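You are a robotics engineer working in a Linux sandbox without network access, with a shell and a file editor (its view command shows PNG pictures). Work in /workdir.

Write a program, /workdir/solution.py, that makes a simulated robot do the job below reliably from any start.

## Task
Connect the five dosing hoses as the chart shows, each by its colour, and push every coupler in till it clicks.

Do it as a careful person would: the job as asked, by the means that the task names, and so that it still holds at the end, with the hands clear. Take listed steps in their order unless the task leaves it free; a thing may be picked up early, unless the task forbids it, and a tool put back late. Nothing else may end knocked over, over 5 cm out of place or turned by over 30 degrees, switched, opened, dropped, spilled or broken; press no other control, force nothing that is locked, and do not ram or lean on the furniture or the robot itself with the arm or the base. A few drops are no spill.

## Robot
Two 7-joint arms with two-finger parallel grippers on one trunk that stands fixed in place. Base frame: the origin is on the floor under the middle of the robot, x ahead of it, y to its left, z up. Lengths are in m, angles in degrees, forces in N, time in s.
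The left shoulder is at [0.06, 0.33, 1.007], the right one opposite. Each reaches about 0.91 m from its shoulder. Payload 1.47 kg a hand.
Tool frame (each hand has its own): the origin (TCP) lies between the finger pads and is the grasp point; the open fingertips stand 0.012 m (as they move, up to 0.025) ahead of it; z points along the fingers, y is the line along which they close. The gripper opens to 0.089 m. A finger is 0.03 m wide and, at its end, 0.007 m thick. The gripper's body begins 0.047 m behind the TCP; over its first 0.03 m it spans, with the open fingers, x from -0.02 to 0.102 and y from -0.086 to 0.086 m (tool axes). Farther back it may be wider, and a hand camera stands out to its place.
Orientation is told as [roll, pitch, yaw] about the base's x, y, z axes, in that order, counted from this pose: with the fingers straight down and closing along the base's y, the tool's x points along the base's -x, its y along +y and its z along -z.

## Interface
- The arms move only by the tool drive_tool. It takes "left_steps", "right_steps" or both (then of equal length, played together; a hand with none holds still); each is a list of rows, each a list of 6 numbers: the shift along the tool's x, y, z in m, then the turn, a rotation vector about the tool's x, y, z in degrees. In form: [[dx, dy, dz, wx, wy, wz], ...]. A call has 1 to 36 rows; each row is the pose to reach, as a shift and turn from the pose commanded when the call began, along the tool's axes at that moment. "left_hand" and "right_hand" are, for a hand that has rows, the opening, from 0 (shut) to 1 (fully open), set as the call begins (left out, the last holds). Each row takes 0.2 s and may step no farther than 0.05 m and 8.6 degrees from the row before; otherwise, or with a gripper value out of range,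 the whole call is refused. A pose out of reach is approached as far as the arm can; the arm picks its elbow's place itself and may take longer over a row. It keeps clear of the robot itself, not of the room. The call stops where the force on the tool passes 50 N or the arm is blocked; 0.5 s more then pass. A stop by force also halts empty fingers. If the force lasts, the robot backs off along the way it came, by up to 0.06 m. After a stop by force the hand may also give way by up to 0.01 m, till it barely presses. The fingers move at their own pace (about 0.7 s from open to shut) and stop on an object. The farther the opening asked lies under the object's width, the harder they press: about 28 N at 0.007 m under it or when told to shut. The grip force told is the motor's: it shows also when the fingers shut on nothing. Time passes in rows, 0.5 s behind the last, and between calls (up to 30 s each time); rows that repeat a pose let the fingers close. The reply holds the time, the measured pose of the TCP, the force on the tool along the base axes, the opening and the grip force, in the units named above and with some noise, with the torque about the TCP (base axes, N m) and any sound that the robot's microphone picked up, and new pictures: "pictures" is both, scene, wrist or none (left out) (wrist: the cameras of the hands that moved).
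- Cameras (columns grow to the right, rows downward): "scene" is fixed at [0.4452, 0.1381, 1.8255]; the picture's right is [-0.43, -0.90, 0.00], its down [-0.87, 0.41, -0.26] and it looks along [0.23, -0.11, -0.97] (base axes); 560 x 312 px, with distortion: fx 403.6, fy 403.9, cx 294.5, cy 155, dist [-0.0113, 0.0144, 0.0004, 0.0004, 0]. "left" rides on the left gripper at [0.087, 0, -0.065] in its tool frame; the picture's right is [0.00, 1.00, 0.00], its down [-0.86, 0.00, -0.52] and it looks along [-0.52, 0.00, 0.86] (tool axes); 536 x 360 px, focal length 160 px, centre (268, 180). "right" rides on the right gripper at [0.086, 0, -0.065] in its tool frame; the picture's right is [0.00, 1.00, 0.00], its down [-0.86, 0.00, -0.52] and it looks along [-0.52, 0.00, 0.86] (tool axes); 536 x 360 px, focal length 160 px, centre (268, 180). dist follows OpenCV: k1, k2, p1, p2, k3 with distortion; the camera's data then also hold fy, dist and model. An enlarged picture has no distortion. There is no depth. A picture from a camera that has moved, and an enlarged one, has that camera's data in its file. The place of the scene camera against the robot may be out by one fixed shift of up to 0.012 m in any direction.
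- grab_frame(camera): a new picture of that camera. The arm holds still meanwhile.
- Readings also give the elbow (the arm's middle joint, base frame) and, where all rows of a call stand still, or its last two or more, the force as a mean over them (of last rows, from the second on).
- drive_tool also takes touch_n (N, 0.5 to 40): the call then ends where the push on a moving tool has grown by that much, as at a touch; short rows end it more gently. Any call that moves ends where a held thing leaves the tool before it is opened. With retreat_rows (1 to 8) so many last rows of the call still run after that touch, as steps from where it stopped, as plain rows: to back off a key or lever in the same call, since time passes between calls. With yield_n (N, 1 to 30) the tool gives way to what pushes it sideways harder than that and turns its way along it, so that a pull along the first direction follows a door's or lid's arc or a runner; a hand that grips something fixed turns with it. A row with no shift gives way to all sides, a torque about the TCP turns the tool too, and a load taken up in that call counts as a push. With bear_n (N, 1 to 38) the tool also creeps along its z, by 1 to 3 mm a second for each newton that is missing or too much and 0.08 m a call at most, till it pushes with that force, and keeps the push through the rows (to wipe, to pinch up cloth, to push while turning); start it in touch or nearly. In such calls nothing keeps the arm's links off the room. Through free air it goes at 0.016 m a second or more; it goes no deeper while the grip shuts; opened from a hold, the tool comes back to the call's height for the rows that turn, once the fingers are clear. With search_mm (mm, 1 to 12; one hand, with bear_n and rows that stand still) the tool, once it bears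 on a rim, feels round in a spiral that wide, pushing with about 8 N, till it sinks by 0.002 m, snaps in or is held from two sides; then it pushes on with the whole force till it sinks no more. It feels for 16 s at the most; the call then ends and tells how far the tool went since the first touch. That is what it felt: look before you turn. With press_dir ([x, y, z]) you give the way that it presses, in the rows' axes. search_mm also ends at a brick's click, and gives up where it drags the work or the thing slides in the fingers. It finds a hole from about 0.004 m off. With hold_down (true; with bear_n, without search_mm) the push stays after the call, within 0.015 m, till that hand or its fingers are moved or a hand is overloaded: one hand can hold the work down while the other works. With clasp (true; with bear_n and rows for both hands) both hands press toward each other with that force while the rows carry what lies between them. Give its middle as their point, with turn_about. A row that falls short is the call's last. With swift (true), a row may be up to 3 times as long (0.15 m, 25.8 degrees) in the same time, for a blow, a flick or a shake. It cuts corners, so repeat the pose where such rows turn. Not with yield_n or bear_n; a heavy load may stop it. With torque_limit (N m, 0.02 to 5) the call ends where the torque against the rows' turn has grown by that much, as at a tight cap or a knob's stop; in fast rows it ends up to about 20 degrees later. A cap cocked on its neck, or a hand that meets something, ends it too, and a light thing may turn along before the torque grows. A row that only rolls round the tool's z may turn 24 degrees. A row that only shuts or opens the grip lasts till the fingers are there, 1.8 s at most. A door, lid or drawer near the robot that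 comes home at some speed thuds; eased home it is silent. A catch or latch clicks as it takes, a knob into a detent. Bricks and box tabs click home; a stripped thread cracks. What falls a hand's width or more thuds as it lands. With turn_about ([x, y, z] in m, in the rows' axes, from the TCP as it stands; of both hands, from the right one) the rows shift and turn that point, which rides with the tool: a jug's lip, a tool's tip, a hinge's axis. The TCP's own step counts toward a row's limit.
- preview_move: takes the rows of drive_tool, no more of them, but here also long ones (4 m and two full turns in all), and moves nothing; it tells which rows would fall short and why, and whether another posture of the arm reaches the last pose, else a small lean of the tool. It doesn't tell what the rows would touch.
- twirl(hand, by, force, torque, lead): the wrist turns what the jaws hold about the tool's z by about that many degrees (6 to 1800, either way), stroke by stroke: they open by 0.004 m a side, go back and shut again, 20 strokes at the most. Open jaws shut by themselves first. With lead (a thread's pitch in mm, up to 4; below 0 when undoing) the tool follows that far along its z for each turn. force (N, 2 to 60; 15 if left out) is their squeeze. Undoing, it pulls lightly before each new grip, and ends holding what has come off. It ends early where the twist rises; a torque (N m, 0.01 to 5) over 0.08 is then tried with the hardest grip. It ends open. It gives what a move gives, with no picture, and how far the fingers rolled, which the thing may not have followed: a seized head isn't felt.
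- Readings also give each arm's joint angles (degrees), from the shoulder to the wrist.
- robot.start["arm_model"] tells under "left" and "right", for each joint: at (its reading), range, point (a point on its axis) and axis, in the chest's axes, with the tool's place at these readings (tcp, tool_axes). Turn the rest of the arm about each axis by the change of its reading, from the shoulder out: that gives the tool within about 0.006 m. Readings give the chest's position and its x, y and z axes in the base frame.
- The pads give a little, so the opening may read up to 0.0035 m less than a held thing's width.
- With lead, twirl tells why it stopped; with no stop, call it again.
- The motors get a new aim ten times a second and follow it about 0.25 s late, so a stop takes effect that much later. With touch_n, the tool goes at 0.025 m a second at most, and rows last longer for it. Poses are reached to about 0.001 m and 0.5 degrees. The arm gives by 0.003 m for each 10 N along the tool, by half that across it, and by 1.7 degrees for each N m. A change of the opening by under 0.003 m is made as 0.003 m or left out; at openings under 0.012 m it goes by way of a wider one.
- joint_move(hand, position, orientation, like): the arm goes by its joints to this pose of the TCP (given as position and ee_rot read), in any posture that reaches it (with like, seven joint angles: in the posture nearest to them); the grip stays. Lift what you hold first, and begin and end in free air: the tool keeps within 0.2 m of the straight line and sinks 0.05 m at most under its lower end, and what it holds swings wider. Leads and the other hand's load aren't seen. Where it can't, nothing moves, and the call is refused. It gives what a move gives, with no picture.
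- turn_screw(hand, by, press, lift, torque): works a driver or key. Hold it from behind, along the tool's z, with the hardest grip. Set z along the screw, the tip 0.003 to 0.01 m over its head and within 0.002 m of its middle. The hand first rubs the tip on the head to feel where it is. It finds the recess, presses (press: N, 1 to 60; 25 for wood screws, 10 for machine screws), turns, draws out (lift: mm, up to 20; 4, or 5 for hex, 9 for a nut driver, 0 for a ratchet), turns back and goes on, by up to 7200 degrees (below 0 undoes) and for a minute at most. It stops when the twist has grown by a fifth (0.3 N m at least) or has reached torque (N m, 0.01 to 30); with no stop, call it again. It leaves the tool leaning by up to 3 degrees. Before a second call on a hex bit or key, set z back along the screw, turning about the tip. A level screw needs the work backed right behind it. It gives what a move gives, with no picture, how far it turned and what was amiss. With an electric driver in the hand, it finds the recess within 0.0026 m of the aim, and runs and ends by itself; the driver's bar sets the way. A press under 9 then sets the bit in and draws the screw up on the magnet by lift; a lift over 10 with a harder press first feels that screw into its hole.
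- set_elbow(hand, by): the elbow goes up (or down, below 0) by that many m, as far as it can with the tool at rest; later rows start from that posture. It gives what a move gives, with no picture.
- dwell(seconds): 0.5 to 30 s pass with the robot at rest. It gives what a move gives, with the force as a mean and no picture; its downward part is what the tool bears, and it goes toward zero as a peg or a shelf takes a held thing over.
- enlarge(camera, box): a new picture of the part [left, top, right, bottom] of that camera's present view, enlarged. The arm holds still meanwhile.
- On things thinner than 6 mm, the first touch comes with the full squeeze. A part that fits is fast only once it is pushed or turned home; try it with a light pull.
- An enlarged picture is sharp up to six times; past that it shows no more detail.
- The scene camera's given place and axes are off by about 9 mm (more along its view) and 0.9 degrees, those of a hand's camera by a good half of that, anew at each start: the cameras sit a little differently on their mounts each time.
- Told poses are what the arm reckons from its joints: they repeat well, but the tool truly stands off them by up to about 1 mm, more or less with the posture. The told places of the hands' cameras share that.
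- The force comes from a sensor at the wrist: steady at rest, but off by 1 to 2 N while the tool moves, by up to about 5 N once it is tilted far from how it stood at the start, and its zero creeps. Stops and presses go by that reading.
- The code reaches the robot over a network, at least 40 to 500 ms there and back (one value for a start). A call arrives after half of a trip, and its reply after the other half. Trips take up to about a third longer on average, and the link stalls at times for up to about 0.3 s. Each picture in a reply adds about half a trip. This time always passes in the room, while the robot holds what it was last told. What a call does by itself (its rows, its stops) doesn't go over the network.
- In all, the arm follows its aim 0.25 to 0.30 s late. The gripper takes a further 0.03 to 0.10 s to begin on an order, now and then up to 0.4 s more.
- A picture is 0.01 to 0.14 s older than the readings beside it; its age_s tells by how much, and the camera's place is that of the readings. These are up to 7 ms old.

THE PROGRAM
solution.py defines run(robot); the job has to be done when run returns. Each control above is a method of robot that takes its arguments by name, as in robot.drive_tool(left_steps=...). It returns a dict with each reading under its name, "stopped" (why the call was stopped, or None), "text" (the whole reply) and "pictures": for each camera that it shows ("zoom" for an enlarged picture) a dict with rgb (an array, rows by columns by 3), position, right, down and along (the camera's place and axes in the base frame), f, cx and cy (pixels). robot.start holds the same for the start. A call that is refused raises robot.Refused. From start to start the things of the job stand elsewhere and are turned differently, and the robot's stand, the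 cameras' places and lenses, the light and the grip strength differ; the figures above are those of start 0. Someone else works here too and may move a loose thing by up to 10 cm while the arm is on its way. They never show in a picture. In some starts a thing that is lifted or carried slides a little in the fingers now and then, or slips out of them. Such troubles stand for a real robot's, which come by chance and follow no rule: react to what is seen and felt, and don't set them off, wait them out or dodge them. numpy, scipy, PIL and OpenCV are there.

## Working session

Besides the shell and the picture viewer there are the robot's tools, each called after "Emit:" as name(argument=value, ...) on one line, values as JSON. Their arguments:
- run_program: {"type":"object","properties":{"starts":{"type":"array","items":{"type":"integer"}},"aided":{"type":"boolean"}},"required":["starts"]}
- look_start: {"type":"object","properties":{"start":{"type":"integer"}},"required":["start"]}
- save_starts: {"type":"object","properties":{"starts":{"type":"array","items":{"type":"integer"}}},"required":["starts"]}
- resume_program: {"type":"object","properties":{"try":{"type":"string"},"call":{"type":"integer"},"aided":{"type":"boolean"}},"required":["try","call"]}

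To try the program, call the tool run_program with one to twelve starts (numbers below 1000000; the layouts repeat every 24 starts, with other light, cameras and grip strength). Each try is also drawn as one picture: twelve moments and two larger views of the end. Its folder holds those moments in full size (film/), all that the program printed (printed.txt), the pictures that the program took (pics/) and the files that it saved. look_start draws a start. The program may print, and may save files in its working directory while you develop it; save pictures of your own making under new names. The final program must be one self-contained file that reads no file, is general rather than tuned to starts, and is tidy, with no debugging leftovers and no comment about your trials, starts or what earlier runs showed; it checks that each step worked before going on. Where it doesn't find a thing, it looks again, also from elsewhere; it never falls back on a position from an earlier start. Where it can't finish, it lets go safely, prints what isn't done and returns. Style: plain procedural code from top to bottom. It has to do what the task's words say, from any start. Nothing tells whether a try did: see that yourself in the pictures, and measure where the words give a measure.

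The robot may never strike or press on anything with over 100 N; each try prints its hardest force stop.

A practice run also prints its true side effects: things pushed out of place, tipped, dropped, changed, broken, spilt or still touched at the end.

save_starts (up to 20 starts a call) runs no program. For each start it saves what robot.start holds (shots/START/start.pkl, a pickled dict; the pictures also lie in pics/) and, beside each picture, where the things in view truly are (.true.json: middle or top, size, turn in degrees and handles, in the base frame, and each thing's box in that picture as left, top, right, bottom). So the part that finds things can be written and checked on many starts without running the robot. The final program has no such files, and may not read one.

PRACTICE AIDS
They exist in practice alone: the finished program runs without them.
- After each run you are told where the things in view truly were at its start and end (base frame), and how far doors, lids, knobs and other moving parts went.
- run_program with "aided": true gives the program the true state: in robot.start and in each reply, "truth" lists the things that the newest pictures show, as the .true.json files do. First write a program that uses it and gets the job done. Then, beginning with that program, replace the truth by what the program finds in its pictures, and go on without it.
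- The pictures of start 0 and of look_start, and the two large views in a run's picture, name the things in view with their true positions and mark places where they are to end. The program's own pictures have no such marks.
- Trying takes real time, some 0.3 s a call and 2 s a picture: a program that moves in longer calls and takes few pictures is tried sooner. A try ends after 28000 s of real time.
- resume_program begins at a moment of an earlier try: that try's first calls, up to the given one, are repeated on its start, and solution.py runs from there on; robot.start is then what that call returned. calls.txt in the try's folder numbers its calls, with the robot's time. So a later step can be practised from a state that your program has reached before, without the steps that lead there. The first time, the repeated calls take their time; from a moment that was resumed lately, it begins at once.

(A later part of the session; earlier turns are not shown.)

View /tmp/insp_044_start3013.png

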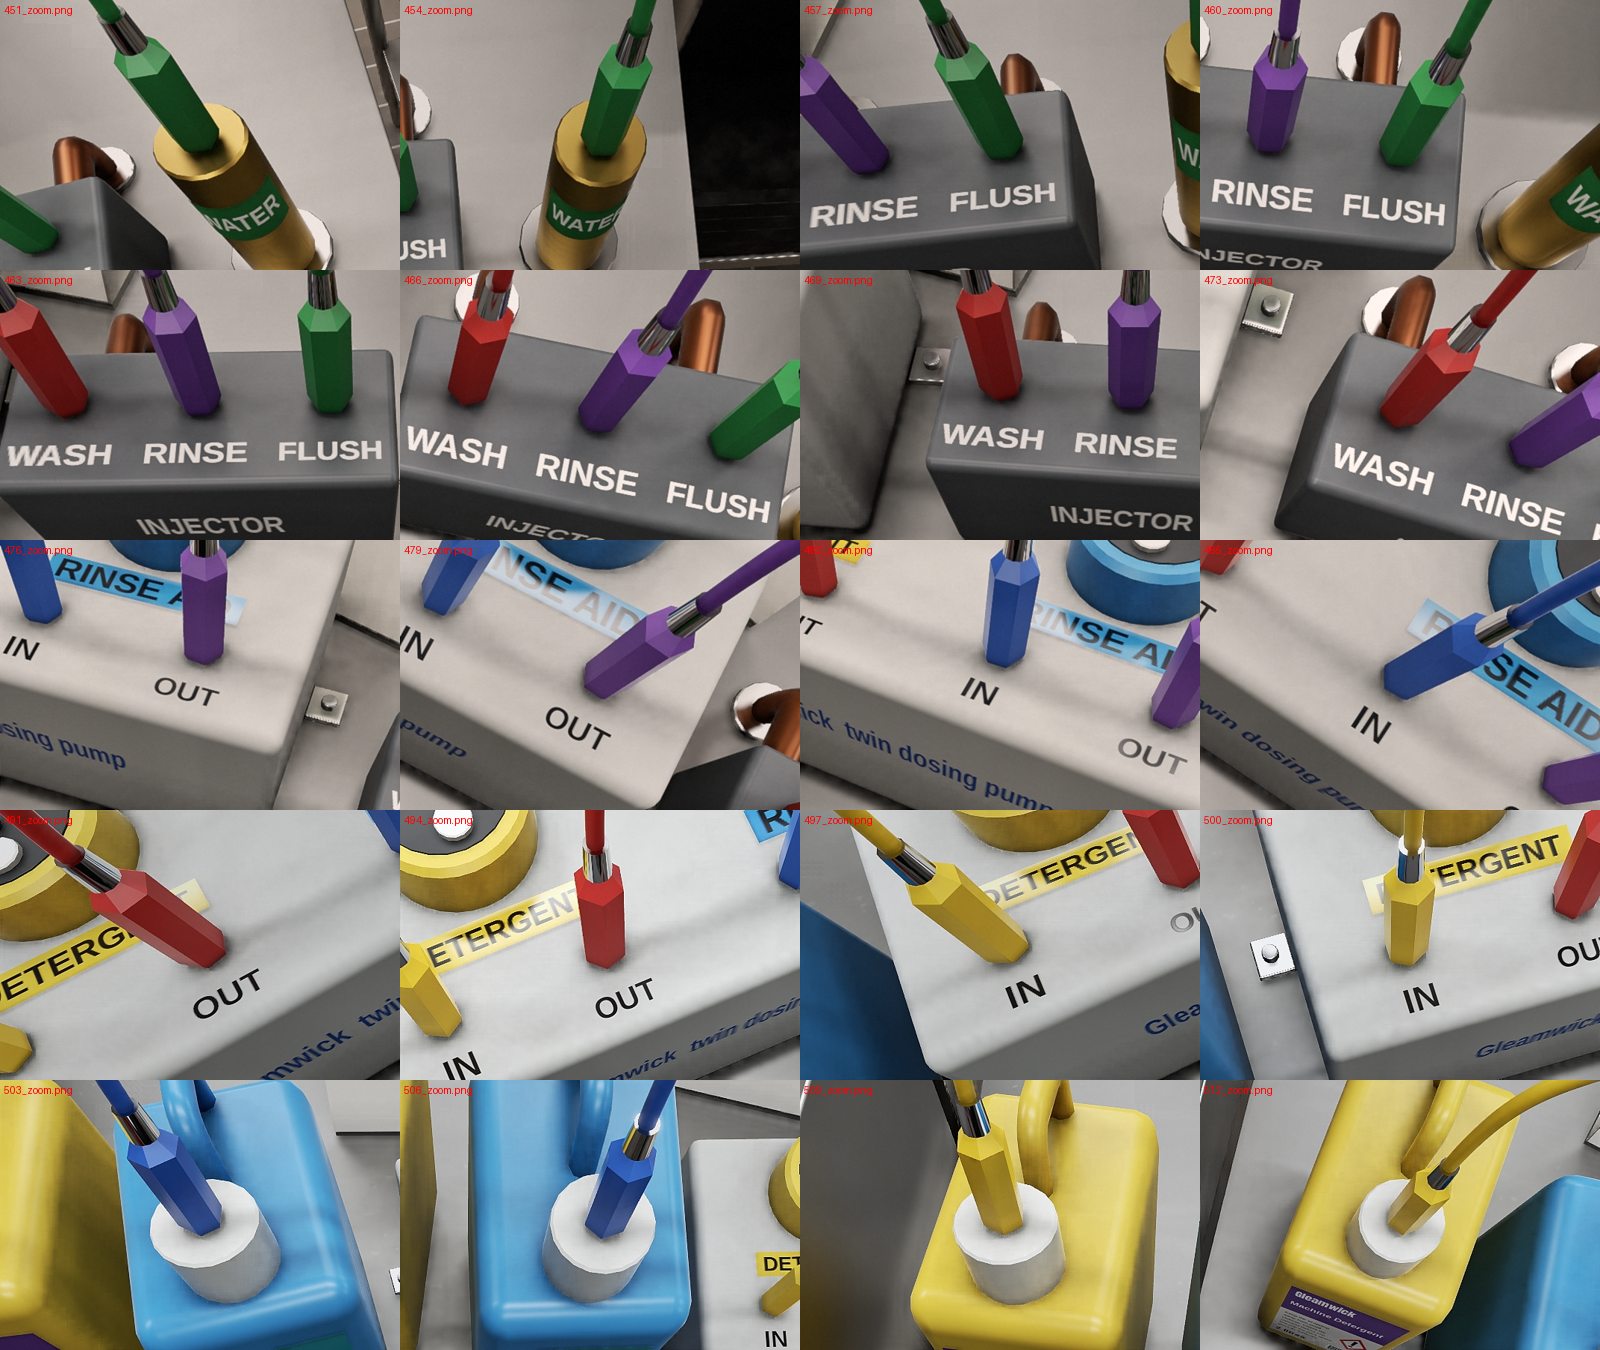

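View /tmp/insp_044_start3021.png

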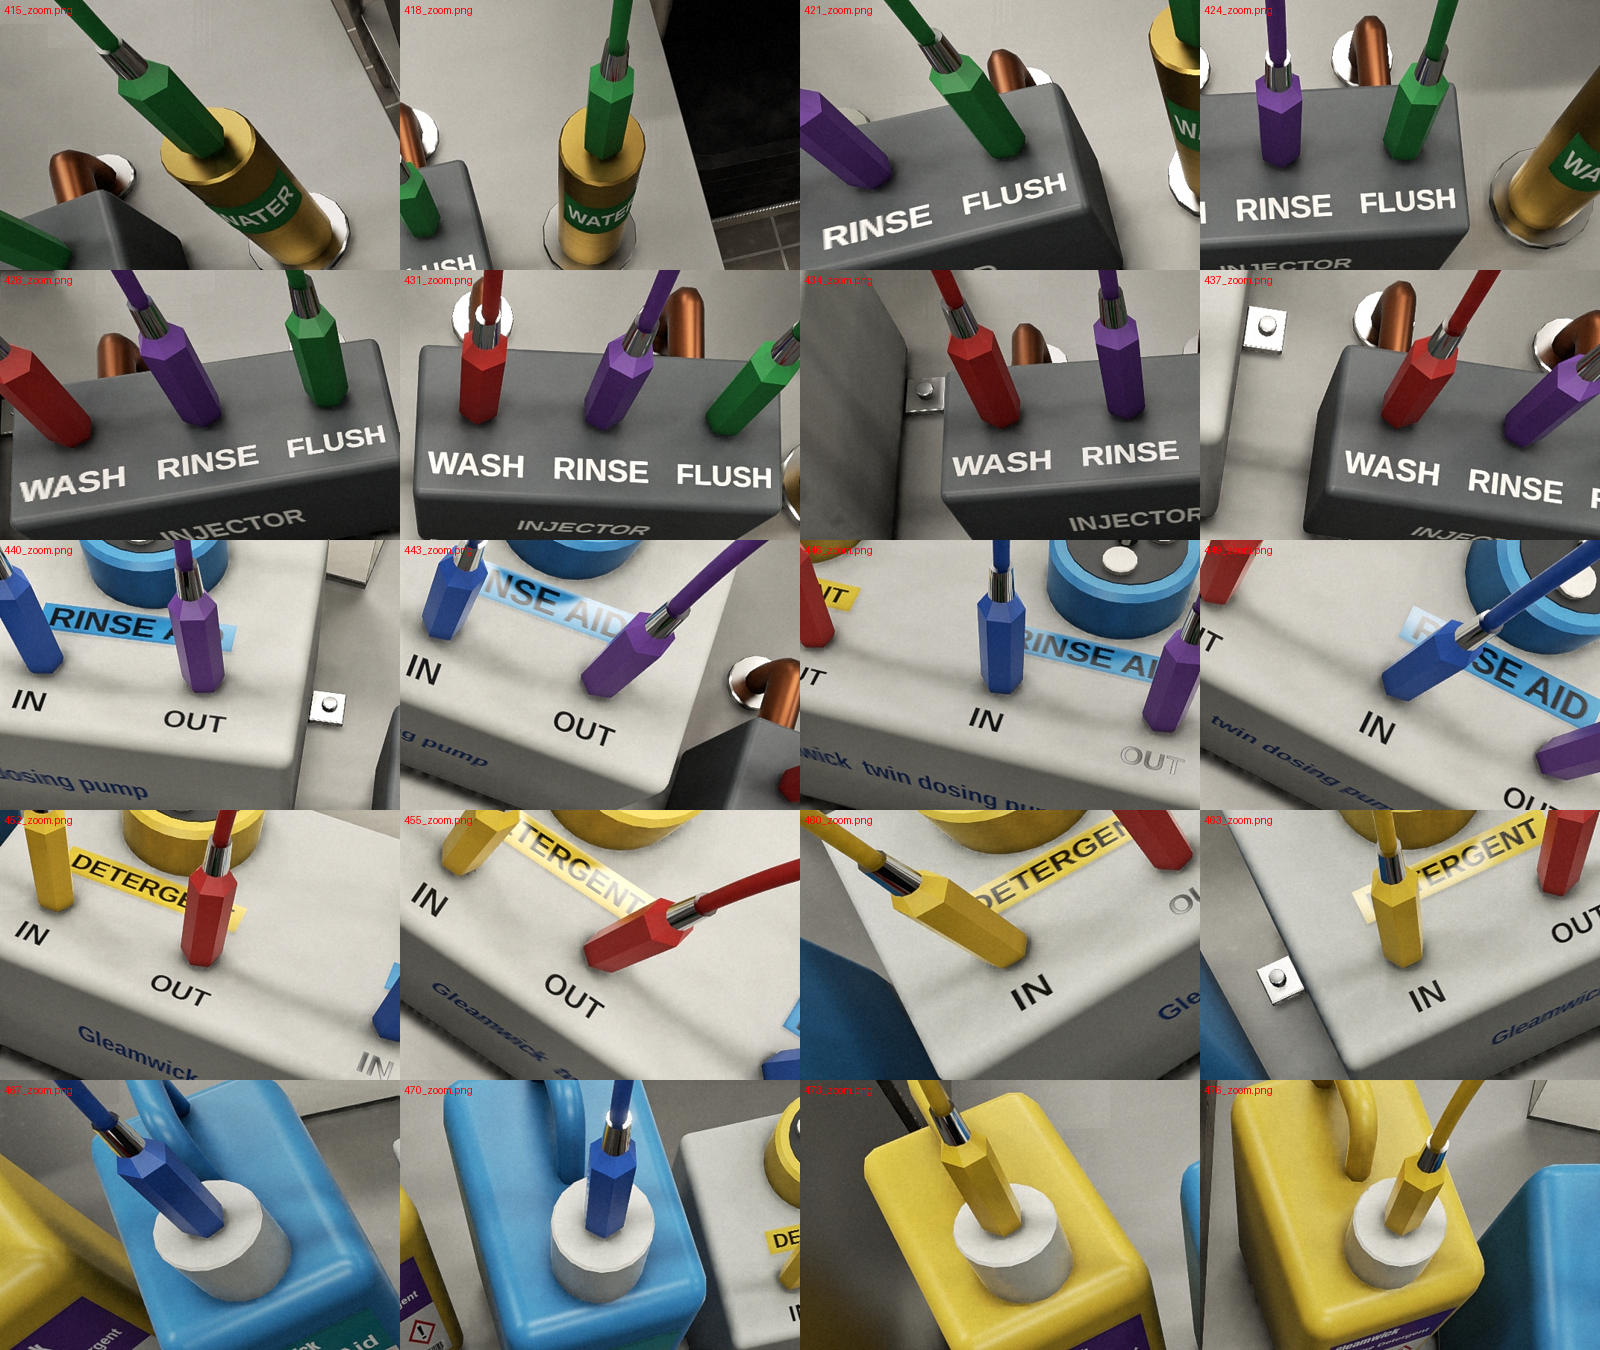

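View /workdir/runs/044_start3017/film.png

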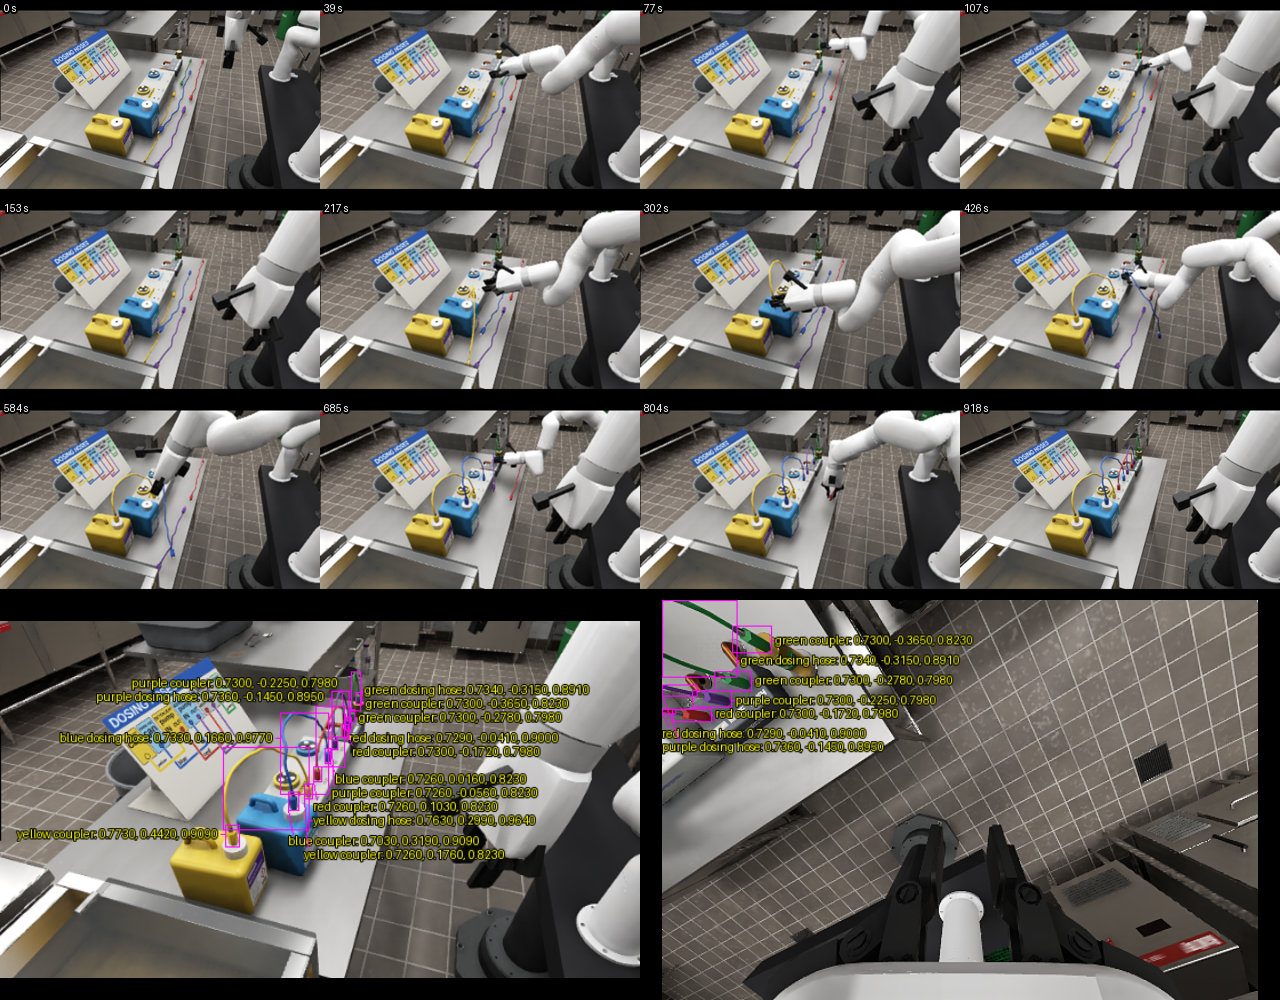

